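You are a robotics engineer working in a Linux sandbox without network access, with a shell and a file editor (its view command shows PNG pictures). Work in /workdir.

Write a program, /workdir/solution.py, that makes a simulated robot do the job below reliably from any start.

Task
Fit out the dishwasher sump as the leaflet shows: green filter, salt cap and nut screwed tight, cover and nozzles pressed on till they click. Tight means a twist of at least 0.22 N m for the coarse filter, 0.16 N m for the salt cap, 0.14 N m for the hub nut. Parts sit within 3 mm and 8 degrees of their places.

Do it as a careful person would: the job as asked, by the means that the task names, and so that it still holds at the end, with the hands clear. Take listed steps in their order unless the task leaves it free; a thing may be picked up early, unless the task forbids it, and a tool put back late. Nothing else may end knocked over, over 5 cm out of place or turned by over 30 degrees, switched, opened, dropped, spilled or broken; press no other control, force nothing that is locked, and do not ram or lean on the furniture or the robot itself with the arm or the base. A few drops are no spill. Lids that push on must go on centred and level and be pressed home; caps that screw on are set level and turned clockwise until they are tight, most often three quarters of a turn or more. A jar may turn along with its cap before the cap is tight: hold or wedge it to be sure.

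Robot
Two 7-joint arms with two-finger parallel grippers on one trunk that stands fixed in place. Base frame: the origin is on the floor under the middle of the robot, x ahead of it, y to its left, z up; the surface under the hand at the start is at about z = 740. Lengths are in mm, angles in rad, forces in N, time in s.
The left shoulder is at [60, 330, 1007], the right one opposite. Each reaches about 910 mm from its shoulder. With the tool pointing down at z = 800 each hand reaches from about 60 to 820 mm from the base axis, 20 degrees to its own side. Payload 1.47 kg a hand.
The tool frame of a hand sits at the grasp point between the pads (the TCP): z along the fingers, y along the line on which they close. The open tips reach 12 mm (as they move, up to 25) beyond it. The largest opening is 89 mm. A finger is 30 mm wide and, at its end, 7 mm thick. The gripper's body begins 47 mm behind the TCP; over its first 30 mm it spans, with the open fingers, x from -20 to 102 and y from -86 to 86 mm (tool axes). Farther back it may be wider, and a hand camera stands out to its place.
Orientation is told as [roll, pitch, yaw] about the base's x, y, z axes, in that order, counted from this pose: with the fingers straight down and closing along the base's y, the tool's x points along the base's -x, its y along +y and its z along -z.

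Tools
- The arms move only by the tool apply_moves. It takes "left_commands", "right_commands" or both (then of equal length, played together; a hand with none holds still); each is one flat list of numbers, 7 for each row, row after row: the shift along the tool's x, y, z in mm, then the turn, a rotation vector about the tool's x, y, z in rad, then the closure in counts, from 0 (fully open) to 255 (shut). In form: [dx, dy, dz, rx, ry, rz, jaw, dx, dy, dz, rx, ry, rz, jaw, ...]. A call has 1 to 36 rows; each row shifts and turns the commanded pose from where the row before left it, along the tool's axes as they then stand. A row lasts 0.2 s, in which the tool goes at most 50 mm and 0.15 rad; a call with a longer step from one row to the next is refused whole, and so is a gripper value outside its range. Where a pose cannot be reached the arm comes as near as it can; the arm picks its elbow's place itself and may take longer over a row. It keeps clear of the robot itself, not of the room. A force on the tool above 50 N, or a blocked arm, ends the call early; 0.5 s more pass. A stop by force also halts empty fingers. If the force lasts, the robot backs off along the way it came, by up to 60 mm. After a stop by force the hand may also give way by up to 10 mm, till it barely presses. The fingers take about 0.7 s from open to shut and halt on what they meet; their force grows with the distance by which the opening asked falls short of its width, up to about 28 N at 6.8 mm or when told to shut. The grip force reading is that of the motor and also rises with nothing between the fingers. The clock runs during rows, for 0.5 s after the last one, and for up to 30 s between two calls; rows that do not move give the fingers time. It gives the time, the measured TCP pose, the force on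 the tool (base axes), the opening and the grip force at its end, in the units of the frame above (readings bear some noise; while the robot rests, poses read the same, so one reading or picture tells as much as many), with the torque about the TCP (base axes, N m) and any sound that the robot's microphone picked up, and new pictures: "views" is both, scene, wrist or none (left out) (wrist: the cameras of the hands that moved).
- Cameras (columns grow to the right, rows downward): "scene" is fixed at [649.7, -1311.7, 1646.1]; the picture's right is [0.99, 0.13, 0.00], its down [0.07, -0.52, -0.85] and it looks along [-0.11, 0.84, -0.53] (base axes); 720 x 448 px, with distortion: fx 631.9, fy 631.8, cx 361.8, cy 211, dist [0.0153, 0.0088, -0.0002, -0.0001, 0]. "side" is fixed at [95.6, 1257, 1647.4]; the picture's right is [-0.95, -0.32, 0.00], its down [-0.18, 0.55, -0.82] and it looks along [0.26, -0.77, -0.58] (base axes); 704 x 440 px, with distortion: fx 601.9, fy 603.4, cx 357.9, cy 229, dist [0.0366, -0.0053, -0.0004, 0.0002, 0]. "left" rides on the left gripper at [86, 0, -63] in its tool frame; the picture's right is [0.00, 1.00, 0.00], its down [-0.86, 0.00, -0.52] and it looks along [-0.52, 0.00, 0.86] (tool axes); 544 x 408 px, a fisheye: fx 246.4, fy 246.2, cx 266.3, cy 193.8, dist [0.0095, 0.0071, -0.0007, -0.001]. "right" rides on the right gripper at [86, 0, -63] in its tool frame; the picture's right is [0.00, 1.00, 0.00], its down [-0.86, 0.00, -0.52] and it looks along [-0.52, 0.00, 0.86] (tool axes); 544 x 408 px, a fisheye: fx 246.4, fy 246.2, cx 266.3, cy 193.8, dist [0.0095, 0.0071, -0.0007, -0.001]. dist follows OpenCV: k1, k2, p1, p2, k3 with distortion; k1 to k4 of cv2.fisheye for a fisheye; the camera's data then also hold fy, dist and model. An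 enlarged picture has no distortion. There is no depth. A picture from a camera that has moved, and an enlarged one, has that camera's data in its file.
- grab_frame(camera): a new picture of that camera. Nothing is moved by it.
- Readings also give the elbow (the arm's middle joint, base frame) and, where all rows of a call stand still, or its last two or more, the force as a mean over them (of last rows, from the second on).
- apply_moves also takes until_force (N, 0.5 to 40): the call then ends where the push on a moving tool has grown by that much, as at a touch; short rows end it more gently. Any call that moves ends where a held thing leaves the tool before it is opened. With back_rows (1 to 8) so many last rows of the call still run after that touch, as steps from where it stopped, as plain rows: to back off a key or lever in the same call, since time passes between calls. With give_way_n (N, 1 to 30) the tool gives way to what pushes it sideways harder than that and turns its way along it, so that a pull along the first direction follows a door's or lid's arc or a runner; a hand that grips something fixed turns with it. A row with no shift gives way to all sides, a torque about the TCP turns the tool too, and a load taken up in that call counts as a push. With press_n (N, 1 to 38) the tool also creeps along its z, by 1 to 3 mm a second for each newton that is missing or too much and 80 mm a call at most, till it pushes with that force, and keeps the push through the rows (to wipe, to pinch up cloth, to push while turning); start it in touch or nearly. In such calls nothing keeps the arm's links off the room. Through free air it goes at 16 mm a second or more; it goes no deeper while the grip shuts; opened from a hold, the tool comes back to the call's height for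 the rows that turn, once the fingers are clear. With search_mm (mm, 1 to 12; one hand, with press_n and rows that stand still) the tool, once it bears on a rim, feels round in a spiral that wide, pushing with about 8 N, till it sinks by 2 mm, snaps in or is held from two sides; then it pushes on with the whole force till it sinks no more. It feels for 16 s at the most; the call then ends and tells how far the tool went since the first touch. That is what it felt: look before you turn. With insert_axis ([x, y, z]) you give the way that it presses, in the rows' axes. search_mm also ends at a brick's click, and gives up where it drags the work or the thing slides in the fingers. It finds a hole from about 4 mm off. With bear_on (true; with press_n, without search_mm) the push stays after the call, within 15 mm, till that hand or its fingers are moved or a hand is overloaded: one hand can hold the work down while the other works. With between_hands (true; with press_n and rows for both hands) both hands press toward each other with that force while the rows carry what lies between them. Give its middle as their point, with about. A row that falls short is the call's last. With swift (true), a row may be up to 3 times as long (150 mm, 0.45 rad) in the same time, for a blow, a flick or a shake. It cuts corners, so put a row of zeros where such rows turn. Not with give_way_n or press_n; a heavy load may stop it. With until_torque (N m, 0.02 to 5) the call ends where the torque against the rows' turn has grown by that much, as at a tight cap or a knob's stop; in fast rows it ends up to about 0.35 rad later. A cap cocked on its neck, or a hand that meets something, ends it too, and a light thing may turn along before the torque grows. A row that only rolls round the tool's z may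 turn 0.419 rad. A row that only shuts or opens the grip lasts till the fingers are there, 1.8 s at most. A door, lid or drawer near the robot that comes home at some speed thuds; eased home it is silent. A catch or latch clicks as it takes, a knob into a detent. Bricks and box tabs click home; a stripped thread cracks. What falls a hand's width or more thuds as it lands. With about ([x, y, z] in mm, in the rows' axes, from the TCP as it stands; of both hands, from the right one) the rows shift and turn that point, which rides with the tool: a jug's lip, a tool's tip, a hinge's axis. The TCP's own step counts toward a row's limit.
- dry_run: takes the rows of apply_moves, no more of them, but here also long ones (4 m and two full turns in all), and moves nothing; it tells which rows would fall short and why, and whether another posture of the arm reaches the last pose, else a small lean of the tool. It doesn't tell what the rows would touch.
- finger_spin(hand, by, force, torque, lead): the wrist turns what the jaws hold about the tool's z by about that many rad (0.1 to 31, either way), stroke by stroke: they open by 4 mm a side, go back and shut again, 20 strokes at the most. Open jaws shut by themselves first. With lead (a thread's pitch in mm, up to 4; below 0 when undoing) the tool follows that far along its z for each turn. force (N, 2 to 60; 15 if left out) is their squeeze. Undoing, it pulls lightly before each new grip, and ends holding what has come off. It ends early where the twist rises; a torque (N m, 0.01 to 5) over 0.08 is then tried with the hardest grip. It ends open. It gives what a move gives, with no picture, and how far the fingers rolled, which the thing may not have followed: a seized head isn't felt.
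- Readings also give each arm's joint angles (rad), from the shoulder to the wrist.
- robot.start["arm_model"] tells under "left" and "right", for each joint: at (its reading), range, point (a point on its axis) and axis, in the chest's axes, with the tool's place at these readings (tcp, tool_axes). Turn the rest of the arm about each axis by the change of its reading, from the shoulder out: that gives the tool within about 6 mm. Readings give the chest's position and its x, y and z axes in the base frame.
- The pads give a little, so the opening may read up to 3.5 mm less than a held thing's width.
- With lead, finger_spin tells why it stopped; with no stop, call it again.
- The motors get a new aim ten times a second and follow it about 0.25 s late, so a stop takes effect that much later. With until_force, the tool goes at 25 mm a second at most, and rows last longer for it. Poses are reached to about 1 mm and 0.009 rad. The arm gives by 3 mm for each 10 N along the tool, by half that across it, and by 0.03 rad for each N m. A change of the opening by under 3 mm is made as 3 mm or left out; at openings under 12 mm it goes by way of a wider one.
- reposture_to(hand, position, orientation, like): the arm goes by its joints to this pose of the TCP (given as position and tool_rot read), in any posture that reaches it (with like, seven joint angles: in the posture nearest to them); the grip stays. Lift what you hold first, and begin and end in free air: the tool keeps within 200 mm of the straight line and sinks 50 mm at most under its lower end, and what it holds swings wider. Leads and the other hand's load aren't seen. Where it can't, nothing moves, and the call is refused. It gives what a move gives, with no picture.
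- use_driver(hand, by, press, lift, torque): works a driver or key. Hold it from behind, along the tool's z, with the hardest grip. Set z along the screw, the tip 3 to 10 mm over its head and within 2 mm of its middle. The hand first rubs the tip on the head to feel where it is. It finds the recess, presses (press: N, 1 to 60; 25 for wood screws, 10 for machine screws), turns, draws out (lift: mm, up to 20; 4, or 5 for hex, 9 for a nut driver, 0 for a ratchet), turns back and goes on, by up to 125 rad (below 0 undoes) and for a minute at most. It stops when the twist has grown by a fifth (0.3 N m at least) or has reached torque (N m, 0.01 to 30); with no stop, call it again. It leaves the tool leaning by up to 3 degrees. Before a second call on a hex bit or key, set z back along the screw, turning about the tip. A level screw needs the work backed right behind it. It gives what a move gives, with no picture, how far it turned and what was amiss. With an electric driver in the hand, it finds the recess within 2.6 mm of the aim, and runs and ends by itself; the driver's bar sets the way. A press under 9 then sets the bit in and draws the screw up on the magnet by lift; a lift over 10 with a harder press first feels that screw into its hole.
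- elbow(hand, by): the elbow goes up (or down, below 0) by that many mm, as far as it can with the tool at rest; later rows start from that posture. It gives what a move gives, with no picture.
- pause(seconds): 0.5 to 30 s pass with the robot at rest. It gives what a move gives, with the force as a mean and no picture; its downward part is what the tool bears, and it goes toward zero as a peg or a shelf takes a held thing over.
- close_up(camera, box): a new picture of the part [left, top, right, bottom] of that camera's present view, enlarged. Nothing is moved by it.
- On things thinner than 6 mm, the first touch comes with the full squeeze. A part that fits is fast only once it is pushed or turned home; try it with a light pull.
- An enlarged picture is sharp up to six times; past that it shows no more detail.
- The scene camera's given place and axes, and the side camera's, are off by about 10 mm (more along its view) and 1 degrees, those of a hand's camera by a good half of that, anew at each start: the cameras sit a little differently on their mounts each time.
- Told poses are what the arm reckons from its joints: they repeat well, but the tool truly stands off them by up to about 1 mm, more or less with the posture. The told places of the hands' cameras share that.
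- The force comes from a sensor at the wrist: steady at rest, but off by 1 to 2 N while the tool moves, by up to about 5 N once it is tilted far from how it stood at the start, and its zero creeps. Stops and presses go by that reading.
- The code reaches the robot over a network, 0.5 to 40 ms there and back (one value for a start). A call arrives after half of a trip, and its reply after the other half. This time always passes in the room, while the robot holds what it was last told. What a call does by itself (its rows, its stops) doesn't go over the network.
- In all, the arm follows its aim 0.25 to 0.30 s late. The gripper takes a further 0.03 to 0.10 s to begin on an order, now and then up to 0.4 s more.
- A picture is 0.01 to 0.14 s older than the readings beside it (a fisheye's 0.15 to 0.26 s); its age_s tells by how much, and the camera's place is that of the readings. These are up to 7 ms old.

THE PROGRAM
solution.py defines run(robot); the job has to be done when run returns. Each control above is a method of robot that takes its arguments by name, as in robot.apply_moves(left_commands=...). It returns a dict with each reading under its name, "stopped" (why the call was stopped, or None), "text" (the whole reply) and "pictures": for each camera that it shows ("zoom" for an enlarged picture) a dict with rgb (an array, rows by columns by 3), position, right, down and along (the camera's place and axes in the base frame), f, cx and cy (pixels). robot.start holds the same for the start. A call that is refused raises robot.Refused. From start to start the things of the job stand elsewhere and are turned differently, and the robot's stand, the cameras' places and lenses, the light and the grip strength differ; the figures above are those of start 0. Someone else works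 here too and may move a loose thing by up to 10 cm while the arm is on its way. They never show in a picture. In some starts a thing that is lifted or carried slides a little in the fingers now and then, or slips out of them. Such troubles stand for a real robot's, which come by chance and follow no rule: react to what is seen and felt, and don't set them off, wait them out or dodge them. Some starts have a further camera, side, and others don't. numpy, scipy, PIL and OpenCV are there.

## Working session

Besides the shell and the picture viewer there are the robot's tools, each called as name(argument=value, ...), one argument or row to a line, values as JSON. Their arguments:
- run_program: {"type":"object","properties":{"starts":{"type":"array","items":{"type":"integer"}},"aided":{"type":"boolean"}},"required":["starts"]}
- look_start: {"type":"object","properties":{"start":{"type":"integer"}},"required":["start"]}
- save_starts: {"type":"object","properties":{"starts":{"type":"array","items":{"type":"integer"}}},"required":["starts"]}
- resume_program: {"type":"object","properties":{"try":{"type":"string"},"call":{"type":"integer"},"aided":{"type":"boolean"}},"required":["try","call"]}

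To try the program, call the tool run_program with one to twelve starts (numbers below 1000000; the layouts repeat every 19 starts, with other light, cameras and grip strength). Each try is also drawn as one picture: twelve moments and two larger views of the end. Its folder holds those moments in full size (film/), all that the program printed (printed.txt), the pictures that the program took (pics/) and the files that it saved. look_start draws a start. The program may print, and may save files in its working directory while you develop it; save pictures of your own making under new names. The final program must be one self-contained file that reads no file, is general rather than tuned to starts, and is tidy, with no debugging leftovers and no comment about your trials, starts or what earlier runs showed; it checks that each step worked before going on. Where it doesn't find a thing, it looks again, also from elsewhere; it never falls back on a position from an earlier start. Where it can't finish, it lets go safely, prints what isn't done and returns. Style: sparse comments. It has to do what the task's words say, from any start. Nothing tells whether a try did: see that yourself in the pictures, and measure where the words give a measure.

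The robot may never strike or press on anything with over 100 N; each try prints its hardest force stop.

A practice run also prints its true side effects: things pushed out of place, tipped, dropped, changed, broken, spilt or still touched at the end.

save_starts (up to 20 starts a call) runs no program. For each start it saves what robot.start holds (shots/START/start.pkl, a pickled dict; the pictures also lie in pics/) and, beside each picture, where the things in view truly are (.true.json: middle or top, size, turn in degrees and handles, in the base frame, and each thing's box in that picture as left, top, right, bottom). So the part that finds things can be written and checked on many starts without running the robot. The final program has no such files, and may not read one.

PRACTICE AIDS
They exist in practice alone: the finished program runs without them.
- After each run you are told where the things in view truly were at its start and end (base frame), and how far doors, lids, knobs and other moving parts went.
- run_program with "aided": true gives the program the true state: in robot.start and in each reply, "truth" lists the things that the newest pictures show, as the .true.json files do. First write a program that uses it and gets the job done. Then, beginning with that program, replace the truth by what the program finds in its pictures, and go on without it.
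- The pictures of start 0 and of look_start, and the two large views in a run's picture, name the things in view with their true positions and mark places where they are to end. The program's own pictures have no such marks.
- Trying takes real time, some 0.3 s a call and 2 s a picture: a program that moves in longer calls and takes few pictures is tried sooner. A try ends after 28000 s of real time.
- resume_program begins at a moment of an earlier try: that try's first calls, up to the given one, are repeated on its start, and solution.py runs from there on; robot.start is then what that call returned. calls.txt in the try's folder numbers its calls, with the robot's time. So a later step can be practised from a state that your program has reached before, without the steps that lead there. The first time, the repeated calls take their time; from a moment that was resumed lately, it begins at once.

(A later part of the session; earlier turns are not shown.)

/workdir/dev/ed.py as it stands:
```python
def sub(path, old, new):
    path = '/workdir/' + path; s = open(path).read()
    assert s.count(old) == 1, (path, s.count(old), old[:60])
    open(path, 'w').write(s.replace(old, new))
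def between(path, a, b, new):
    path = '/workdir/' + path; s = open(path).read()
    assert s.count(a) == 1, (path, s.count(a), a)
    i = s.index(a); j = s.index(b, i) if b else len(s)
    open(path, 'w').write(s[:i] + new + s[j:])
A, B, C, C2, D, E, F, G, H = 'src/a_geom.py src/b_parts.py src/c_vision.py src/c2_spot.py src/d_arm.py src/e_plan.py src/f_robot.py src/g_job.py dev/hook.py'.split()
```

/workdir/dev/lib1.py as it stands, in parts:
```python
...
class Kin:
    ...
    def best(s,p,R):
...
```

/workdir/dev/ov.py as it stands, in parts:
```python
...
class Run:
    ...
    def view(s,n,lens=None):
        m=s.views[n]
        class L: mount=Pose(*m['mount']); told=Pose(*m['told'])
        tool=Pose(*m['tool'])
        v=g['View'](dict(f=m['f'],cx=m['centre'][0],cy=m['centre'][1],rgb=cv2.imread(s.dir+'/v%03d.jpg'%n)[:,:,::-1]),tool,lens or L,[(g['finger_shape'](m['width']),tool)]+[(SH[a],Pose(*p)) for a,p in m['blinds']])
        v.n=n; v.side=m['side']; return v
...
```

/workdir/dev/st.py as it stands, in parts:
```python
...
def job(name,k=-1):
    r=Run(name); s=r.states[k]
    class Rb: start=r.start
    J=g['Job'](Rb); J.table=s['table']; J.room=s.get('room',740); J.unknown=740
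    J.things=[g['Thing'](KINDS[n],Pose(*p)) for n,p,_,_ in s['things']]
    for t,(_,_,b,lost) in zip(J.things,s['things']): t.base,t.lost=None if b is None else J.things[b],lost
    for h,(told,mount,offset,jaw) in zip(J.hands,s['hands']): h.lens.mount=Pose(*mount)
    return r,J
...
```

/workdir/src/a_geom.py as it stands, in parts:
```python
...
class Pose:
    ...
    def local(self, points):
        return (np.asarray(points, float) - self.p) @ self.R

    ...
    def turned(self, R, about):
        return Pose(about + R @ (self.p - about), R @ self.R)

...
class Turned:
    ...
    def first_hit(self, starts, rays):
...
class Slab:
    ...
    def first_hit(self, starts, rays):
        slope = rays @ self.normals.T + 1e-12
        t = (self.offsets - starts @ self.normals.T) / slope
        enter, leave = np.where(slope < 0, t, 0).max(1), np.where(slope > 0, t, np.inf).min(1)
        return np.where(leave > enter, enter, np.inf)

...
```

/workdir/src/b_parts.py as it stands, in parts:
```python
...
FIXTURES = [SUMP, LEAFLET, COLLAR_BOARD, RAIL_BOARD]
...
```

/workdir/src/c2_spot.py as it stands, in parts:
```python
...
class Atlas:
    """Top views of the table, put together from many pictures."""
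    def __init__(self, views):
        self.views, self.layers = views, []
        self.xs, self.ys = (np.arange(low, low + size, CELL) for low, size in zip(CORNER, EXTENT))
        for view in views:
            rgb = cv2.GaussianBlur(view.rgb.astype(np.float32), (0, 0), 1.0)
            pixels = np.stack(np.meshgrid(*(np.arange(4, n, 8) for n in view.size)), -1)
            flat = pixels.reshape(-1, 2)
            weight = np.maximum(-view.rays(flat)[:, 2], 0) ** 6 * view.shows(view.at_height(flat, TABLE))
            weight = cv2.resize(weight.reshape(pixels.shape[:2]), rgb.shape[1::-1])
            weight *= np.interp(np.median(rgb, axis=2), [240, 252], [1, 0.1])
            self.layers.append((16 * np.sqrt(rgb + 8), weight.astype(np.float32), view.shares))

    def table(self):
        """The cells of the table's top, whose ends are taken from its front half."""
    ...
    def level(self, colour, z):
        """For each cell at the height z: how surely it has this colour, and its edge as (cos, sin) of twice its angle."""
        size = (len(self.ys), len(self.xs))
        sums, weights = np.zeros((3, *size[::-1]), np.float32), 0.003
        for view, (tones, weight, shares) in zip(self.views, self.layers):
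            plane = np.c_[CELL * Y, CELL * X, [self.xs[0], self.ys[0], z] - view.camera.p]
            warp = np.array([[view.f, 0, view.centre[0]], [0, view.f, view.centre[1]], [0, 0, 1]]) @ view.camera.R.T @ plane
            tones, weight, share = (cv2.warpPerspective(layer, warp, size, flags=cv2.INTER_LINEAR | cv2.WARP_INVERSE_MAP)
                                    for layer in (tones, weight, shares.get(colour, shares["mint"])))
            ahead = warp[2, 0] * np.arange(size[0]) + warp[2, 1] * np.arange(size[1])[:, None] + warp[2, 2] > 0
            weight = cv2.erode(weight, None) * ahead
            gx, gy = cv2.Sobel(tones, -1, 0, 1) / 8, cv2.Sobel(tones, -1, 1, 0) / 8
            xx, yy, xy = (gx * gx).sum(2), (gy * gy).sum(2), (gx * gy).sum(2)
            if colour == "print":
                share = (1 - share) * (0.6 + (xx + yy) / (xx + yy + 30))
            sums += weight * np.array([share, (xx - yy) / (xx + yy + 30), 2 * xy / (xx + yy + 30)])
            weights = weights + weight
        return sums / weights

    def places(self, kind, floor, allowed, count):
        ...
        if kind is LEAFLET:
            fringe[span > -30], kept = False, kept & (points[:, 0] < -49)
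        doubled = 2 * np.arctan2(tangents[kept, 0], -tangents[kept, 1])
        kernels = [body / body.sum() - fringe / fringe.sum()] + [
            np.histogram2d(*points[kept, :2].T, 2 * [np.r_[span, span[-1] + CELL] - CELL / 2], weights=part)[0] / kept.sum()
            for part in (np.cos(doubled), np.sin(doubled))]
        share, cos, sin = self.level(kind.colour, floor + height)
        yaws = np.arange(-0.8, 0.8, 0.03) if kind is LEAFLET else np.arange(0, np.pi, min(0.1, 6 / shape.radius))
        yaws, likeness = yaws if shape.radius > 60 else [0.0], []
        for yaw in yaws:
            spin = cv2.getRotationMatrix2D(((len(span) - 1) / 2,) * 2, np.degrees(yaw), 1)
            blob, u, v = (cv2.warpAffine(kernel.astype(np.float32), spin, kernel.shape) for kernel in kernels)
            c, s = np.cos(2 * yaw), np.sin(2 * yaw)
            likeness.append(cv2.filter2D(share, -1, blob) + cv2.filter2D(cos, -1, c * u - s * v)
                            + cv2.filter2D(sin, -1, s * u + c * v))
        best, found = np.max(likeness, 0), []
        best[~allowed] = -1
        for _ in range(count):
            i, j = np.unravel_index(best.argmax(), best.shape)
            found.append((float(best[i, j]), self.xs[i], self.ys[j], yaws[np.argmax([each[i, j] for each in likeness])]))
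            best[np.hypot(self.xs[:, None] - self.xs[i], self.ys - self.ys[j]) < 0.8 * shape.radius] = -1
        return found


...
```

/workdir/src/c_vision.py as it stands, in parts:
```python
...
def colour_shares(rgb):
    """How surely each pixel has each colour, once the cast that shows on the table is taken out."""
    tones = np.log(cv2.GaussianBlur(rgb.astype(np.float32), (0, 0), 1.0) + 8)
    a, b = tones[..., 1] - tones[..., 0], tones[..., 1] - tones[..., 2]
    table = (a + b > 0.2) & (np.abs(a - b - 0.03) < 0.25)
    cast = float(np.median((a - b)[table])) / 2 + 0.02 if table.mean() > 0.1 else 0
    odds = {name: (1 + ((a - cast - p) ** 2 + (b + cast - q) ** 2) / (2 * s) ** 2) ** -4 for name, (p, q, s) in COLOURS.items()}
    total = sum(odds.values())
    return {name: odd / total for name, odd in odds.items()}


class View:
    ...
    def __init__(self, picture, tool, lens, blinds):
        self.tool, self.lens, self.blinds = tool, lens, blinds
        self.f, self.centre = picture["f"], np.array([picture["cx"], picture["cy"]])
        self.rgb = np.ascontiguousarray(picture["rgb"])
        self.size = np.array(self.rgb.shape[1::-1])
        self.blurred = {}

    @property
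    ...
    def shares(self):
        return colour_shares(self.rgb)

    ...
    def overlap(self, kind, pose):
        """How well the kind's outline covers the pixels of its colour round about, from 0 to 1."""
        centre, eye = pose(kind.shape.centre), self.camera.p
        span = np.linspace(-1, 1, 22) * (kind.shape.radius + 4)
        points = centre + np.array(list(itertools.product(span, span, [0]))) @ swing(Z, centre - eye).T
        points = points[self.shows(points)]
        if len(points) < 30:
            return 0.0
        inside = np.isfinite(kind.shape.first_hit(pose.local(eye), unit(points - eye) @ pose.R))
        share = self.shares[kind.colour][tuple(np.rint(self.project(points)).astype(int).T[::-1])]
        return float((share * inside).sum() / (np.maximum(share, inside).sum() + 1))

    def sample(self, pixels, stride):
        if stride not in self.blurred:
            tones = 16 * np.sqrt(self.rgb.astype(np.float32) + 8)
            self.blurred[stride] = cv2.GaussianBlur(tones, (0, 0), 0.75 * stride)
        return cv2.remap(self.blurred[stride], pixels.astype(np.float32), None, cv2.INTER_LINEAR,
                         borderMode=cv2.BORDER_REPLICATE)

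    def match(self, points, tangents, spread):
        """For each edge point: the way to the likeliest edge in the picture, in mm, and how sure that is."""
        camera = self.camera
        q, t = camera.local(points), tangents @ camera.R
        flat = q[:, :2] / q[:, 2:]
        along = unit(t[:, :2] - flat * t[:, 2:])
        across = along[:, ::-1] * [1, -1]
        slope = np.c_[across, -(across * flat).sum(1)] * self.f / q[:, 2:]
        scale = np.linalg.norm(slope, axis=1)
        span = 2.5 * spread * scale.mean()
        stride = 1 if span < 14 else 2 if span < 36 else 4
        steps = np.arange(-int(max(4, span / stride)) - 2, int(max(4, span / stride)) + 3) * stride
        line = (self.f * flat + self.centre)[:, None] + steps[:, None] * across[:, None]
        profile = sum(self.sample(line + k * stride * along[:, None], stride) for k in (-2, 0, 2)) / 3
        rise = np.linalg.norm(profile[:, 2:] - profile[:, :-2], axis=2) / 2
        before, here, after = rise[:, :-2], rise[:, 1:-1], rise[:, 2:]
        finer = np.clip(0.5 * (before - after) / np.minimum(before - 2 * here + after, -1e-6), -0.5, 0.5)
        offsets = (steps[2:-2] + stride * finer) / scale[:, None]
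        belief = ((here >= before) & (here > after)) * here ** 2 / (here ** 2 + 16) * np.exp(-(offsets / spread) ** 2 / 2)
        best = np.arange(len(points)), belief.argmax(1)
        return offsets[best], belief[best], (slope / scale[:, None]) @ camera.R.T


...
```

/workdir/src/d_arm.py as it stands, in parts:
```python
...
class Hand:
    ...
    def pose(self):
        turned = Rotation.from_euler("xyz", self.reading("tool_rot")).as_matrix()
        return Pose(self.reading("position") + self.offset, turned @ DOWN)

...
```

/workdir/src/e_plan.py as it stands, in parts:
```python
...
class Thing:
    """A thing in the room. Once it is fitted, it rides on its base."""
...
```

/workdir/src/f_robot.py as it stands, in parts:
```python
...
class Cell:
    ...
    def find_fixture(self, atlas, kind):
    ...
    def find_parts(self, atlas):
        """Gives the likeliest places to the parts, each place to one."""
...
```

```bash
cd /workdir && cat src/d_arm.py
```

```text
# ---------------------------------------------------------------- arms, grippers and their cameras

OPEN, PAD, STANDOFF = 88.7, 15.0, 30.0
MAST = np.array([-100.0, 0.0, 0.0])


class Setback(Exception):
    """A step that went wrong and may be tried again."""


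class Refusal(Setback):
    """A move that the robot would not make."""


def reach(width):
    """How far the fingertips stand beyond the TCP."""
    return float(np.interp(width, [0, 8, 19, 33, 47, 61, 75, OPEN], [24, 24.6, 25, 24.6, 23.1, 20.4, 17.1, 12]))


def gripper_boxes(width):
    """(low corner, high corner) of the boxes that make up a gripper, fingers first, in the tool frame."""
    tip, inner = reach(width), width / 2
    knuckle = float(np.interp(width, [0, 18, 47, OPEN], [54, 62, 75, 88]))
    side = [((-PAD, inner, tip - 12), (PAD, inner + 7, tip)),
            ((-PAD, inner, tip - 46), (PAD, inner + 13, tip - 12)),
            ((-PAD, inner + 3, tip - 62), (PAD, inner + 30, tip - 42)),
            ((-9, inner + 3, tip - 100), (9, knuckle, tip - 52))]
    fingers = [box for (x0, y0, z0), (x1, y1, z1) in side
               for box in (((x0, y0, z0), (x1, y1, z1)), ((x0, -y1, z0), (x1, -y0, z1)))]
    return np.array(fingers + [((-22, -53, -75), (29, 53, -44)), ((-38, -53, -160), (38, 53, -75)),
                               ((-59, -30, -120), (-30, 30, -78)), ((70, -18, -100), (112, 18, -45)),
                               ((30, -12, -132), (90, 12, -90))], float)


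@functools.lru_cache(None)
def gripper_points(width):
    """Points over the faces of a gripper: a fine net on its fingers, and a coarse one on the rest."""
    def net(boxes, step):
        points = []
        for low, high in boxes:
            grid = np.stack(np.meshgrid(*(np.linspace(a, b, int((b - a) / step) + 2) for a, b in zip(low, high))), -1)
            points.append(grid[((grid == low) | (grid == high)).any(-1)])
        return np.concatenate(points)

    boxes = gripper_boxes(width)
    return net(boxes[:4], 3), net(boxes[4:], 10)


def tool_down(yaw, lean=0.0):
    return turn(yaw * Z) @ turn(lean * Y) @ DOWN


def finger_shape(width, margin=1.5):
    return Shape([block((low + high)[:2] / 2, (high - low)[:2] + 2 * margin, low[2], high[2] + margin)
                  for low, high in gripper_boxes(width)[:10]], step=50)


class Chain:
    """An arm's kinematics, for many postures at a time."""

    def __init__(self, model, chest):
        self.at, (self.low, self.high) = np.array(model["at"]), np.array(model["range"]).T
        self.axes, self.points = unit(np.array(model["axis"]) @ chest.R.T), chest(model["point"])
        self.tool = chest @ Pose(model["tcp"], Rotation.from_matrix(np.array(model["tool_axes"]).T).as_matrix())
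        self.sense = np.sign(self.axes[0, 2])
        self.crosses = [np.cross(np.eye(3), axis) for axis in self.axes]

    def forward(self, q):
        R, t = np.tile(np.eye(3), (len(q), 1, 1)), np.zeros((len(q), 3))
        points, axes = np.zeros((2, len(q), 7, 3))
        turns = (q - self.at)[:, :, None, None]
        for i, K in enumerate(self.crosses):
            points[:, i], axes[:, i] = R @ self.points[i] + t, R @ self.axes[i]
            R = R @ (np.eye(3) + np.sin(turns[:, i]) * K + (1 - np.cos(turns[:, i])) * (K @ K))
            t = points[:, i] - R @ self.points[i]
        return R @ self.tool.p + t, R @ self.tool.R, points, axes

    def solve(self, places, turns, q, swivel=0.05):
        """Postures near q for these tool poses; NaN where there is none."""
        q, live = np.array(q, float), np.flatnonzero(~np.isnan(q).any(1))
        ease = np.array([1, 1, swivel, 1, 1, 1, 1])
        for _ in range(24):
            if not len(live):
                break
            p, R, points, axes = self.forward(q[live])
            error = np.c_[(places[live] - p) / 300, Rotation.from_matrix(turns[live] @ R.transpose(0, 2, 1)).as_rotvec()]
            J = np.concatenate([np.cross(axes, p[:, None] - points) / 300, axes], 2) * ease[:, None]
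            step = (J @ np.linalg.solve(J.transpose(0, 2, 1) @ J + 1e-4 * np.eye(6), error[..., None]))[..., 0] * ease
            q[live] += step / np.maximum(1, np.abs(step).max(1, keepdims=True) / 0.5)
            live = live[np.abs(error).max(1) > 2e-3]
        q[live] = np.nan
        return q

    def near(self, poses, q):
        places, turns = np.array([pose.p for pose in poses]), np.array([pose.R for pose in poses])
        return self.solve(places, turns, np.broadcast_to(q, (len(poses), 7)))

    def stops(self, start, goal, depth=3):
        """Postures by way of which the joints go to the goal while the tool keeps near a straight line."""
        places, turns = self.forward(np.linspace(start, goal, 9))[:2]
        straight = np.linspace(places[0], places[-1], 9)
        if depth and (np.linalg.norm(places - straight, axis=1).max() > 70 or (straight - places)[:, 2].max() > 20):
            middle = self.near([Pose(straight[4], turns[4])], (start + goal) / 2)
            if self.slack(middle)[0] > 0.05:
                return self.stops(start, middle[0], depth - 1) + self.stops(middle[0], goal, depth - 1)
        return [goal]

    def limbs(self, q):
        """Points along the middle of the arm, from the elbow to the gripper."""
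        places, turns, points, _ = self.forward(q)
        wrist = np.stack([places - behind * turns[:, :, 2] for behind in (240, 195)], 1)
        return np.concatenate([np.linspace(points[:, 3], points[:, 5], 6, axis=1), wrist], 1)

    def carry(self, q, points):
        """Where these points of the tool frame are in each posture."""
        places, turns = self.forward(q)[:2]
        return points @ turns.transpose(0, 2, 1) + places[:, None]

    def slack(self, q):
        """The least room to a joint limit, a stretched elbow or a straight wrist, in rad."""
        room = np.minimum(q - self.low, self.high - q).min(1)
        return np.nan_to_num(np.min([room, q[:, 3] - 0.62, q[:, 5]], 0), nan=-1)

    def postures(self, poses, margin=0.12):
        """A roomy posture for each tool pose, with the elbow up if that will do; NaN where there is none."""
        places, turns = np.array([pose.p for pose in poses]), np.array([pose.R for pose in poses])
        wrists = places - 230 * turns[:, :, 2] - self.points[0]
        found, best = np.full((len(poses), 7), np.nan), np.full(len(poses), margin)
        for swivel, roll in itertools.product((0.0, 0.5, -0.5, 1.0, -1.0), (0.0, 1.7, -1.7)):
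            todo = np.flatnonzero((best < 0.3) & (np.linalg.norm(wrists, axis=1) < 730))
            if not len(todo):
                break
            q = np.tile([0, 0.6, swivel, 1.9, roll, 1.2, 0], (len(todo), 1))
            q[:, 0] = self.sense * np.arctan2(wrists[todo, 1], wrists[todo, 0]) - swivel
            M = self.forward(q)[1].transpose(0, 2, 1) @ turns[todo]
            q[:, 6] = self.sense * np.arctan2(M[:, 1, 0] - M[:, 0, 1], M[:, 0, 0] + M[:, 1, 1])
            q = wrap(self.solve(places[todo], turns[todo], q))
            slack = self.slack(q)
            better = slack > best[todo] + 0.1 * abs(swivel)
            found[todo[better]], best[todo[better]] = q[better], slack[better]
        return found


class Lens:
    """Where a hand's camera is told to sit, and where it was found to sit."""

    def __init__(self, picture, tool):
        self.told = Pose((86.0, 0.0, -63.4), tool.R.T @ axes_of(picture))
        self.mount = self.told
        self.f, self.centre = picture["f"], np.array([picture["cx"], picture["cy"]])
        self.size = np.array(picture["rgb"].shape[1::-1])

    def box(self, points):
        """The part of the fisheye picture that holds these points of the tool frame."""
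        q = self.mount.local(points)
        pixels = self.centre + self.f * unit(q[:, :2]) * np.arctan2(np.hypot(q[:, 0], q[:, 1]), q[:, 2])[:, None]
        middle = (pixels.min(0) + pixels.max(0)) / 2
        half = np.clip(np.ptp(pixels, axis=0).max() / 2, 42, 140)
        middle = np.clip(middle, half, self.size - 1 - half)
        return [int(v) for v in (*(middle - half), *(middle + half))]


def axes_of(picture):
    return Rotation.from_matrix(np.c_[picture["right"], picture["down"], picture["along"]]).as_matrix()


class Hand:
    def __init__(self, robot, side, readings):
        self.robot, self.side, self.readings = robot, side, readings
        chest = Pose(readings["chest position"], np.array(readings["chest axes"]).T)
        self.chain = Chain(robot.start["arm_model"][side], chest)
        self.shoulder = self.chain.points[0]
        self.outward = np.sign(self.shoulder[1])
        self.home = Pose((250, 520 * self.outward, 1060), tool_down(1.2 * self.outward))
        self.offset = np.zeros(3)
        self.lens = Lens(robot.start["pictures"][side], self.pose)
        self.aim, self.jaw = self.pose, 0
        self.load, self.hold, self.clicks, self.bare, self.shunned = None, None, 0, np.zeros(3), []

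    def reading(self, name):
        return np.array(self.readings[f"{self.side}_{name}"], float)

    @property
    def pose(self):
        turned = Rotation.from_euler("xyz", self.reading("tool_rot")).as_matrix()
        return Pose(self.reading("position") + self.offset, turned @ DOWN)

    @property
    def width(self):
        return float(self.reading("gripper_width"))

    @property
    def joints(self):
        return self.reading("joint angles")

    @property
    def felt(self):
        return self.reading("ft_force") - self.bare

    @property
    def twist(self):
        return self.reading("torque")[2]

    @property
    def carried(self):
        return self.pose @ self.hold.tool.inv()

    def postures(self, poses):
        """Postures for these tool poses, near the present one where that leaves room."""
        near = self.chain.near(poses, self.joints)
        poor = np.flatnonzero((self.chain.slack(near) < 0.35) | (np.nan_to_num(np.abs(near - self.joints)).max(1) > 1.0))
        if len(poor):
            near[poor] = self.chain.postures([poses[k] for k in poor])
        return near

    def raised(self, pose, level):
        """The pose lifted to this level, and drawn in as far as the arm's length asks."""
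        if level <= pose.p[2]:
            return pose
        pose = pose + (level - pose.p[2]) * Z
        wrist = pose.p - 230 * pose.axis - self.shoulder
        excess = norm(wrist[:2]) - np.sqrt(max(700 ** 2 - wrist[2] ** 2, 0))
        return pose + -max(excess, 0) * unit(wrist * [1, 1, 0])

    def call(self, control, aim, **arguments):
        try:
            reply = getattr(self.robot, control)(**arguments)
        except self.robot.Refused as refusal:
            raise Refusal(f"the robot refused a move ({refusal})")
        self.readings.update(reply)
        self.clicks += sum("heard" in text and ("snap" in text or "click" in text) for text in reply["text"].splitlines())
        now = self.pose
        kept = not reply["stopped"] and norm(aim.p - now.p) < 2.5 and norm(turn_of(aim.R @ now.R.T)) < 0.03
        self.aim = aim if kept else now
        if self.load and abs(self.width - self.hold.width) > 2.5:
            self.load.lost, self.hold.width = self.width < 1.5, self.width
            raise Setback(f"the {self.load.kind.name} slipped {'from' if self.load.lost else 'in'} the fingers")
        return reply["stopped"]

    def play(self, path, **options):
        """Runs the tool through these poses, one row each, and tells why it stopped early, if it did."""
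        for first in range(0, len(path), 36):
            poses, rows = path[first:first + 36], []
            for before, after in zip([self.aim] + poses, poses):
                rows += [*before.local(after.p), *turn_of(before.R.T @ after.R), self.jaw]
            options[f"{self.side}_commands"] = [float(v) for v in rows]
            stopped = self.call("apply_moves", poses[-1], **options)
            if stopped or self.aim is not poses[-1]:
                return stopped

    def move(self, goal, pace=45.0, **options):
        return self.play(line(self.aim, goal, pace), **options)

    def go(self, *poses, pace=45.0):
        """Moves through free air, and makes sure that it got there."""
        path = [step for start, goal in zip((self.aim,) + poses, poses) for step in line(start, goal, pace)]
        if self.play(path):
            raise Setback(f"the {self.side} hand was stopped on its way")
        if norm(self.pose.p - poses[-1].p) > 2.5:
            self.move(poses[-1], pace)
        if norm(self.pose.p - poses[-1].p) > 8:
            raise Setback(f"the {self.side} hand fell short of its goal")

    def tare(self):
        self.bare = self.reading("ft_force")

    def bear(self, force, shift=0 * Z, give=0.12):
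        """One short step toward pushing straight down with this force, giving way sideways by `give` mm for each N."""
        side = self.felt * [1, 1, 0]
        aim = self.aim + (shift + give * side * (norm(side) > 1) - np.clip(0.35 * (force - self.felt[2]), -6, 2.5) * Z)
        if not self.play([aim]):
            self.aim = aim

    def sink(self, seat, force, beyond=3.0):
        """Goes down toward the height `seat` till something clicks, or till this force takes it no further."""
        clicks, stalls = self.clicks, 0
        for _ in range(70):
            before = self.pose.p[2]
            if self.clicks > clicks or before < seat - beyond or stalls >= (1 if before < seat + 1.5 and force < 10 else 4):
                break
            self.bear(force + 2)
            stalls = stalls + 1 if self.felt[2] > force and before - self.pose.p[2] < 0.4 else 0

    def ease_off(self):
        for _ in range(8):
            if self.felt[2] > 1.5 or norm(self.felt[:2]) > 2.5:
                self.bear(-1)

    def set_jaws(self, width):
        jaw = int(np.clip(round((OPEN - width) / 0.349), 0, 255))
        if jaw != self.jaw:
            self.jaw = jaw
            self.play([self.aim])

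    def rest(self, seconds=0.6):
        self.call("pause", self.aim, seconds=seconds)

    def glide(self, goal, joints):
        stops = self.chain.stops(self.joints, joints)
        poses = [Pose(p, R) for p, R in zip(*self.chain.forward(np.array(stops))[:2])][:-1] + [goal]
        for pose, like in zip(poses, stops):
            orientation = Rotation.from_matrix(pose.R @ DOWN.T).as_euler("xyz")
            if self.call("reposture_to", pose, hand=self.side, position=(pose.p - self.offset).tolist(),
                         orientation=orientation.tolist(), like=like.tolist()):
                raise Setback(f"the {self.side} arm was stopped on its way")

    def look(self, centre, radius, blinds=()):
        """An enlarged picture of a ball in the room."""
        ball = centre + circle(0 * Z, radius, radius)[0] @ swing(Z, centre - self.pose(self.lens.mount.p)).T
        picture = self.robot.close_up(camera=self.side, box=self.lens.box(self.pose.local(ball)))["pictures"]["zoom"]
        tool = Pose(self.pose.p, axes_of(picture) @ self.lens.told.R.T)
        return View(picture, tool, self.lens, [(finger_shape(self.width), tool), *blinds])


def line(start, goal, pace):
    twist = turn_of(start.R.T @ goal.R)
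    n = max(1, int(np.ceil(max(norm(goal.p - start.p) / pace, norm(twist) / 0.14))))
    return [Pose(start.p + (goal.p - start.p) * k / n, start.R @ turn(twist * k / n)) for k in range(1, n)] + [goal]
```

```bash
cd /workdir && cat dev/ov.py | head -40; cat > /tmp/mem.py <<'E'
import resource,sys
def rss(t): print(t, resource.getrusage(resource.RUSAGE_SELF).ru_maxrss//1024,'MB peak')
from st import *
rss('import')
r,J=job('046_start57',0)
views=[r.view(i) for i in range(30)]
J.things=[]; rss('views')
atlas=Atlas(views[:18]); rss('atlas'); J.table=atlas.table(); rss('table')
for kind in FIXTURES[:2]:
    J.things.append(Thing(kind,J.find_fixture(atlas,kind))); rss(kind.name)
atlas=Atlas(atlas.views); rss('atlas2')
for kind in FIXTURES[2:]:
    J.things.append(Thing(kind,J.find_fixture(atlas,kind))); rss(kind.name)
J.find_parts(atlas); rss('parts')
for t in J.things: print(t.kind.name,t.centre)
E
./py /tmp/mem.py
```

```text
"""ov.py run out [-c cols] [-s size] items... ; item = fit number (all its views) or vN (bare view) or fN:k"""
import sys; from off import *; import cv2; from mont import mont
SRC=('src/a_geom.py','src/b_parts.py','src/c_vision.py','src/c2_spot.py','src/d_arm.py','src/e_plan.py','src/f_robot.py','src/g_job.py')
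g=load(*SRC); Pose=g['Pose']
KINDS={k.name:k for k in g['FIXTURES']+g['STEPS']}; SH={n:k.shape for n,k in KINDS.items()}; SH['socket']=g['SOCKET']
class Run:
    def __init__(s,name):
        s.dir=sorted(glob.glob('/workdir/runs/'+name+'*'))[-1]; s.__dict__.update(pickle.load(open(s.dir+'/dev.pkl','rb'))); s.cache={}
    def view(s,n,lens=None):
        m=s.views[n]
        class L: mount=Pose(*m['mount']); told=Pose(*m['told'])
        tool=Pose(*m['tool'])
        v=g['View'](dict(f=m['f'],cx=m['centre'][0],cy=m['centre'][1],rgb=cv2.imread(s.dir+'/v%03d.jpg'%n)[:,:,::-1]),tool,lens or L,[(g['finger_shape'](m['width']),tool)]+[(SH[a],Pose(*p)) for a,p in m['blinds']])
        v.n=n; v.side=m['side']; return v
def draw(v,items,text=''):
    im=v.rgb[:,:,::-1].copy()
    for shape,pose in items:
        P,_=v.edges(shape,pose)
        for u in v.project(pose(P)): cv2.circle(im,tuple(int(x) for x in u*16),12,(255,0,255),-1,cv2.LINE_AA,4)
    im=cv2.rotate(im,cv2.ROTATE_180)
    cv2.putText(im,text,(3,14),0,0.5,(0,0,0),3);cv2.putText(im,text,(3,14),0,0.5,(0,255,255),1)
    return im
if __name__=='__main__':
    a=sys.argv[1:]; r=Run(a[0]); out=a[1]; a=a[2:]; kw=dict(cols=4)
    while a[0].startswith('-'):
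        kw[{'-c':'cols','-s':'size'}[a[0]]]=int(a[1]); a=a[2:]
    ims=[]
    for it in a:
        if it[0]=='v':
            lo,_,hi=it[1:].partition('-'); ims+=[draw(r.view(n),[],'v%d'%n) for n in range(int(lo),int(hi or lo)+1)]
        else:
            f=r.fits[int(it.split(':')[0])]; vs=f['views'] if ':' not in it else [f['views'][int(it.split(':')[1])]]
            ims+=[draw(r.view(n),[(SH[f['name']],Pose(*f['pose']))],'#%s %s v%d %.2f'%(it,f['by'],n,f['score'])) for n in vs]
    mont(ims,out,label=False,**kw)
import 84 MB peak
views 127 MB peak
atlas 418 MB peak
table 440 MB peak
sump 621 MB peak
leaflet 621 MB peak
atlas2 621 MB peak
board with collars 728 MB peak
board with rails 758 MB peak
parts 758 MB peak
sump [522.5 100.  830.5]
leaflet [778.   48.  740.5]
board with collars [ 507.1 -248.8  748.5]
board with rails [518.8 424.1 747.5]
spray arm [ 530.8 -355.6  762.5]
check valve [647.1 210.1 773.8]
salt cap [355.4 418.9 770.2]
hub nut [ 646.4 -152.4  758.4]
pump cover [528.1 276.5 767.5]
coarse filter [501.4 416.7 791.3]
bearing ring [ 520.8 -246.5  757.1]
sieve plate [629.  482.3 783.6]
fine filter [513.6 539.4 789. ]
teal nozzle [441.2 -70.5 755. ]
teal nozzle [520.  -57.1 761.1]
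teal nozzle [ 490.  -169.2  761.8]
teal nozzle [376.3 -48.7 748.9]
impeller [677.  371.9 773. ]
orange nozzle [312.2  19.5 750.6]
orange nozzle [ 351.1 -106.8  752.6]
```

```bash
cd /workdir && cat > /tmp/e6.py <<'E'
from ed import *
sub(C,'''    """How surely each pixel has each colour, once the cast that shows on the table is taken out."""''','''    """How surely (0 to 255) each pixel has each colour, once the cast that shows on the table is taken out."""''')
sub(C,'''    return {name: odd / total for name, odd in odds.items()}''','''    return {name: (255 * odd / total + 0.5).astype(np.uint8) for name, odd in odds.items()}''')
sub(C,'''        self.blurred = {}
''','')
sub(C,'''.astype(int).T[::-1])]
''','''.astype(int).T[::-1])] / 255
''')
between(C,'''    def sample(self, pixels, stride):''','''    def match(self''','''    @functools.lru_cache(12)
    def tones(self, stride):
        return cv2.GaussianBlur(16 * np.sqrt(self.rgb.astype(np.float32) + 8), (0, 0), 0.75 * stride)

    def sample(self, pixels, stride):
        return cv2.remap(self.tones(stride), pixels.astype(np.float32), None, cv2.INTER_LINEAR, borderMode=cv2.BORDER_REPLICATE)

''')
sub(C2,'''            rgb = cv2.GaussianBlur(view.rgb.astype(np.float32), (0, 0), 1.0)
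''','''            rgb = cv2.GaussianBlur(view.rgb, (0, 0), 1.0)
''')
sub(C2,'''            self.layers.append((16 * np.sqrt(rgb + 8), weight.astype(np.float32), view.shares))''','''            self.layers.append((rgb, weight.astype(np.float32), view.shares))''')
sub(C2,'''        for view, (tones, weight, shares) in zip(self.views, self.layers):''','''        for view, (rgb, weight, shares) in zip(self.views, self.layers):''')
sub(C2,'''            tones, weight, share = (cv2.warpPerspective(layer, warp, size, flags=cv2.INTER_LINEAR | cv2.WARP_INVERSE_MAP)
                                    for layer in (tones, weight, shares.get(colour, shares["mint"])))
''','''            layers = 16 * np.sqrt(rgb + np.float32(8)), weight, shares.get(colour, shares["mint"]) / np.float32(255)
            tones, weight, share = (cv2.warpPerspective(layer, warp, size, flags=cv2.INTER_LINEAR | cv2.WARP_INVERSE_MAP)
                                    for layer in layers)
''')
E
./py /tmp/e6.py; grep -n "between" dev/ed.py; grep -n "shares" src/*.py | cut -c1-140; time ./py /tmp/mem.py; cat src/a_geom.py | sed -n 100,221p
```

```text
5:def between(path, a, b, new):
src/c2_spot.py:21:            self.layers.append((rgb, weight.astype(np.float32), view.shares))
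src/c2_spot.py:36:        for view, (rgb, weight, shares) in zip(self.views, self.layers):
src/c2_spot.py:39:            layers = 16 * np.sqrt(rgb + np.float32(8)), weight, shares.get(colour, shares["mint"]) / np.float32(255)
src/c_vision.py:14:def colour_shares(rgb):
src/c_vision.py:39:    def shares(self):
src/c_vision.py:40:        return colour_shares(self.rgb)
src/c_vision.py:76:        share = self.shares[kind.colour][tuple(np.rint(self.project(points)).astype(int).T[::-1])] / 255
import 84 MB peak
views 127 MB peak
atlas 237 MB peak
table 270 MB peak
sump 442 MB peak
leaflet 442 MB peak
atlas2 442 MB peak
board with collars 552 MB peak
board with rails 580 MB peak
parts 580 MB peak
sump [522.5 100.  830.5]
leaflet [778.   48.  740.5]
board with collars [ 507.1 -248.8  748.5]
board with rails [518.8 424.1 747.5]
spray arm [ 530.8 -355.6  762.5]
check valve [647.1 210.1 773.8]
salt cap [355.4 418.9 770.2]
hub nut [ 646.4 -152.4  758.4]
pump cover [528.1 276.5 767.5]
coarse filter [501.4 416.7 791.3]
bearing ring [ 520.8 -246.5  757.1]
sieve plate [629.  482.3 783.6]
fine filter [513.6 539.4 789. ]
teal nozzle [441.2 -70.5 755. ]
teal nozzle [520.  -57.1 761.1]
teal nozzle [ 490.  -169.2  761.8]
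teal nozzle [376.3 -48.7 748.9]
impeller [677.  371.9 773. ]
orange nozzle [312.2  19.5 750.6]
orange nozzle [ 351.1 -106.8  752.6]

def circle(at, r, step):
    a = np.linspace(0, TAU, max(12, int(TAU * r / step)), endpoint=False)
    ring = np.c_[np.cos(a), np.sin(a), 0 * a]
    return np.asarray(at, float) + r * ring, np.cross(Z, ring)


class Turned:
    """A solid of revolution, from its (radius, height) outline."""

    def __init__(self, outline, at=(0, 0, 0)):
        self.outline, self.at = np.array(outline, float), np.array(at, float)
        r, low, high = self.outline[:, 0].max(), self.outline[:, 1].min(), self.outline[:, 1].max()
        self.bounds = self.at + [[-r, -r, low], [r, r, high]]

    def first_hit(self, starts, rays):
        (r, z), (dr, dz) = self.outline.T, (np.roll(self.outline, -1, 0) - self.outline).T
        ox, oy, oz = (starts - self.at).T[..., None]
        ux, uy, uz = rays.T[..., None]
        m, n = dz * r + dr * (oz - z), dr * uz
        a = dz ** 2 * (ux ** 2 + uy ** 2) - n ** 2 + 1e-12
        b = dz ** 2 * (ox * ux + oy * uy) - m * n
        root = np.sqrt(np.maximum(b * b - a * (dz ** 2 * (ox ** 2 + oy ** 2) - m ** 2), 0))
        t = np.stack([(-b - root) / a, (-b + root) / a])
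        across, up = np.hypot(ox + t * ux, oy + t * uy) - r, oz + t * uz - z
        share = (across * dr + up * dz) / (dr ** 2 + dz ** 2)
        real = (t > 0) & (share >= 0) & (share <= 1) & (np.abs(across * dz - up * dr) < 0.01)
        return np.where(real, t, np.inf).min((0, 2))

    def creases(self, step):
        return [circle(self.at + z * Z, r, step) for r, z in self.outline if r > 0]

    def limbs(self, eye, step):
        e = eye - self.at
        found = []
        for (r1, z1), (r2, z2) in zip(self.outline, self.outline[1:]):
            if z2 - z1 < 1.5 or min(r1, r2) == 0:
                continue
            c = (r1 + (r2 - r1) / (z2 - z1) * (e[2] - z1)) / (np.hypot(e[0], e[1]) + 1e-9)
            for side in (-1, 1) if abs(c) < 0.97 else ():
                u = heading(bearing(e) + side * np.arccos(c))
                found.append(segment(self.at + r1 * u + z1 * Z, self.at + r2 * u + z2 * Z, step / 2))
        return found


class Slab:
    """A convex, anticlockwise polygon extruded along z; `posts` if its upright edges are sharp."""

    def __init__(self, outline, bottom, top, posts=True):
        self.outline, self.bottom, self.top, self.posts = np.array(outline, float), bottom, top, posts
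        self.bounds = np.array([[*self.outline.min(0), bottom], [*self.outline.max(0), top]])
        corners = np.c_[self.outline, np.zeros(len(self.outline))]
        sides = unit(np.cross(np.roll(corners, -1, 0) - corners, Z))
        self.normals = np.r_[sides, [Z, -Z]]
        self.offsets = np.r_[(sides * corners).sum(1), top, -bottom]

    def first_hit(self, starts, rays):
        slope = rays @ self.normals.T + 1e-12
        t = (self.offsets - starts @ self.normals.T) / slope
        enter, leave = np.where(slope < 0, t, 0).max(1), np.where(slope > 0, t, np.inf).min(1)
        return np.where(leave > enter, enter, np.inf)

    def creases(self, step):
        found = []
        for a, b in zip(self.outline, np.roll(self.outline, -1, 0)):
            found += [segment([*a, z], [*b, z], step) for z in (self.bottom, self.top)]
            if self.posts and self.top - self.bottom > 3:
                found.append(segment([*a, self.bottom], [*a, self.top], step))
        return found

    def limbs(self, eye, step):
        return []


def block(centre, size, bottom, top, yaw=0.0):
    corners = np.array([[-1, -1], [1, -1], [1, 1], [-1, 1]]) * np.array(size) / 2 + centre
    return Slab(corners @ turn(yaw * Z)[:2, :2].T, bottom, top)


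class Shape:
    """A union of solids, with the edges that a camera sees of it.

    `rims` are (x, y, z, r) of holes, and `bulk` are rough solids that only take up room.
    """

    def __init__(self, solids, rims=(), step=2.0, bulk=()):
        self.solids, self.rims, self.bulk, self.step = solids, rims, list(bulk), step
        lines = [line for solid in solids for line in solid.creases(step)]
        lines += [circle(rim[:3], rim[3], step / 2) for rim in rims]
        self.points, self.tangents = (np.concatenate(part) for part in zip(*lines))
        self.centre = (self.points.min(0) + self.points.max(0)) / 2
        self.radius = float(np.linalg.norm(self.points - self.centre, axis=1).max())
        extent = np.concatenate([self.points] + [solid.bounds for solid in solids + self.bulk])
        self.corners = np.array(list(itertools.product(*zip(extent.min(0), extent.max(0)))))

    def first_hit(self, starts, rays):
        nearest = np.full(len(rays), np.inf)
        starts = np.broadcast_to(starts, rays.shape)
        for solid in self.solids + self.bulk:
            off = solid.bounds.mean(0) - starts
            miss = (off ** 2).sum(1) - np.maximum((off * rays).sum(1), 0) ** 2
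            near = miss < ((solid.bounds[1] - solid.bounds[0]) ** 2).sum() / 4
            if near.any():
                nearest[near] = np.minimum(nearest[near], solid.first_hit(starts[near], rays[near]))
        return nearest

    def hides(self, points, eye):
        reach = np.linalg.norm(points - eye, axis=1)
        return self.first_hit(eye, (points - eye) / reach[:, None]) < reach - 0.4

    def relief(self, pose, xs, ys):
        """The height of its top over a grid; -inf beside it."""
        sky = pose.p[2] + 1000
        starts = np.stack(np.meshgrid(xs, ys, [sky], indexing="ij"), -1).reshape(-1, 3)
        return sky - self.first_hit(pose.local(starts), np.tile(-pose.R[2], (len(starts), 1))).reshape(len(xs), -1)

    def edges(self, eye):
        lines = [(self.points, self.tangents)]
        lines += [line for solid in self.solids for line in solid.limbs(eye, self.step)]
        points, tangents = (np.concatenate(part) for part in zip(*lines))
        seen = ~self.hides(points, eye) & (np.abs((unit(points - eye) * tangents).sum(1)) < 0.95)
        return points[seen], tangents[seen]
real	0m38.094s
user	0m38.198s
sys	0m1.351s
```

```bash
cd /workdir && cat > /tmp/e7.py <<'E'
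from ed import *
sub(A,'''        return sky - self.first_hit(pose.local(starts), np.tile(-pose.R[2], (len(starts), 1))).reshape(len(xs), -1)
''','''        depths = [self.first_hit(pose.local(some), np.tile(-pose.R[2], (len(some), 1)))
                  for some in np.array_split(starts, len(starts) // 8000 + 1)]
        return sky - np.concatenate(depths).reshape(len(xs), -1)
''')
between(C2,'''        yaws, likeness = yaws if''','''        for _ in range(count):''','''        best, turned, found = np.full_like(share, -1), np.zeros_like(share), []
        for yaw in yaws if shape.radius > 60 else [0.0]:
            spin = cv2.getRotationMatrix2D(((len(span) - 1) / 2,) * 2, np.degrees(yaw), 1)
            blob, u, v = (cv2.warpAffine(kernel.astype(np.float32), spin, kernel.shape) for kernel in kernels)
            c, s = np.cos(2 * yaw), np.sin(2 * yaw)
            likeness = cv2.filter2D(share, -1, blob) + cv2.filter2D(cos, -1, c * u - s * v) + cv2.filter2D(sin, -1, s * u + c * v)
            better = allowed & (likeness > best)
            best[better], turned[better] = likeness[better], yaw
''')
sub(C2,'''yaws[np.argmax([each[i, j] for each in likeness])]))''','''float(turned[i, j])))''')
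E
./py /tmp/e7.py; cat dev/ed.py; sed -n 62,85p src/c2_spot.py; time ./py /tmp/mem.py | head -14
```

```text
def sub(path, old, new):
    path = '/workdir/' + path; s = open(path).read()
    assert s.count(old) == 1, (path, s.count(old), old[:60])
    open(path, 'w').write(s.replace(old, new))
def between(path, a, b, new):
    path = '/workdir/' + path; s = open(path).read()
    assert s.count(a) == 1, (path, s.count(a), a)
    i = s.index(a); j = s.index(b, i) if b else len(s)
    open(path, 'w').write(s[:i] + new + s[j:])
A, B, C, C2, D, E, F, G, H = 'src/a_geom.py src/b_parts.py src/c_vision.py src/c2_spot.py src/d_arm.py src/e_plan.py src/f_robot.py src/g_job.py dev/hook.py'.split()
        kept = np.abs(points[:, 2] - height) < 10
        if kind is LEAFLET:
            fringe[span > -30], kept = False, kept & (points[:, 0] < -49)
        doubled = 2 * np.arctan2(tangents[kept, 0], -tangents[kept, 1])
        kernels = [body / body.sum() - fringe / fringe.sum()] + [
            np.histogram2d(*points[kept, :2].T, 2 * [np.r_[span, span[-1] + CELL] - CELL / 2], weights=part)[0] / kept.sum()
            for part in (np.cos(doubled), np.sin(doubled))]
        share, cos, sin = self.level(kind.colour, floor + height)
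        yaws = np.arange(-0.8, 0.8, 0.03) if kind is LEAFLET else np.arange(0, np.pi, min(0.1, 6 / shape.radius))
        best, turned, found = np.full_like(share, -1), np.zeros_like(share), []
        for yaw in yaws if shape.radius > 60 else [0.0]:
            spin = cv2.getRotationMatrix2D(((len(span) - 1) / 2,) * 2, np.degrees(yaw), 1)
            blob, u, v = (cv2.warpAffine(kernel.astype(np.float32), spin, kernel.shape) for kernel in kernels)
            c, s = np.cos(2 * yaw), np.sin(2 * yaw)
            likeness = cv2.filter2D(share, -1, blob) + cv2.filter2D(cos, -1, c * u - s * v) + cv2.filter2D(sin, -1, s * u + c * v)
            better = allowed & (likeness > best)
            best[better], turned[better] = likeness[better], yaw
        for _ in range(count):
            i, j = np.unravel_index(best.argmax(), best.shape)
            found.append((float(best[i, j]), self.xs[i], self.ys[j], float(turned[i, j])))
            best[np.hypot(self.xs[:, None] - self.xs[i], self.ys - self.ys[j]) < 0.8 * shape.radius] = -1
        return found


import 84 MB peak
views 128 MB peak
atlas 237 MB peak
table 270 MB peak
sump 270 MB peak
leaflet 288 MB peak
atlas2 288 MB peak
board with collars 301 MB peak
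board with rails 329 MB peak
parts 338 MB peak
sump [522.5 100.  830.5]
leaflet [778.   48.  740.5]
board with collars [ 507.1 -248.8  748.5]
board with rails [518.8 424.1 747.5]
real	0m38.075s
user	0m38.883s
sys	0m0.707s
```

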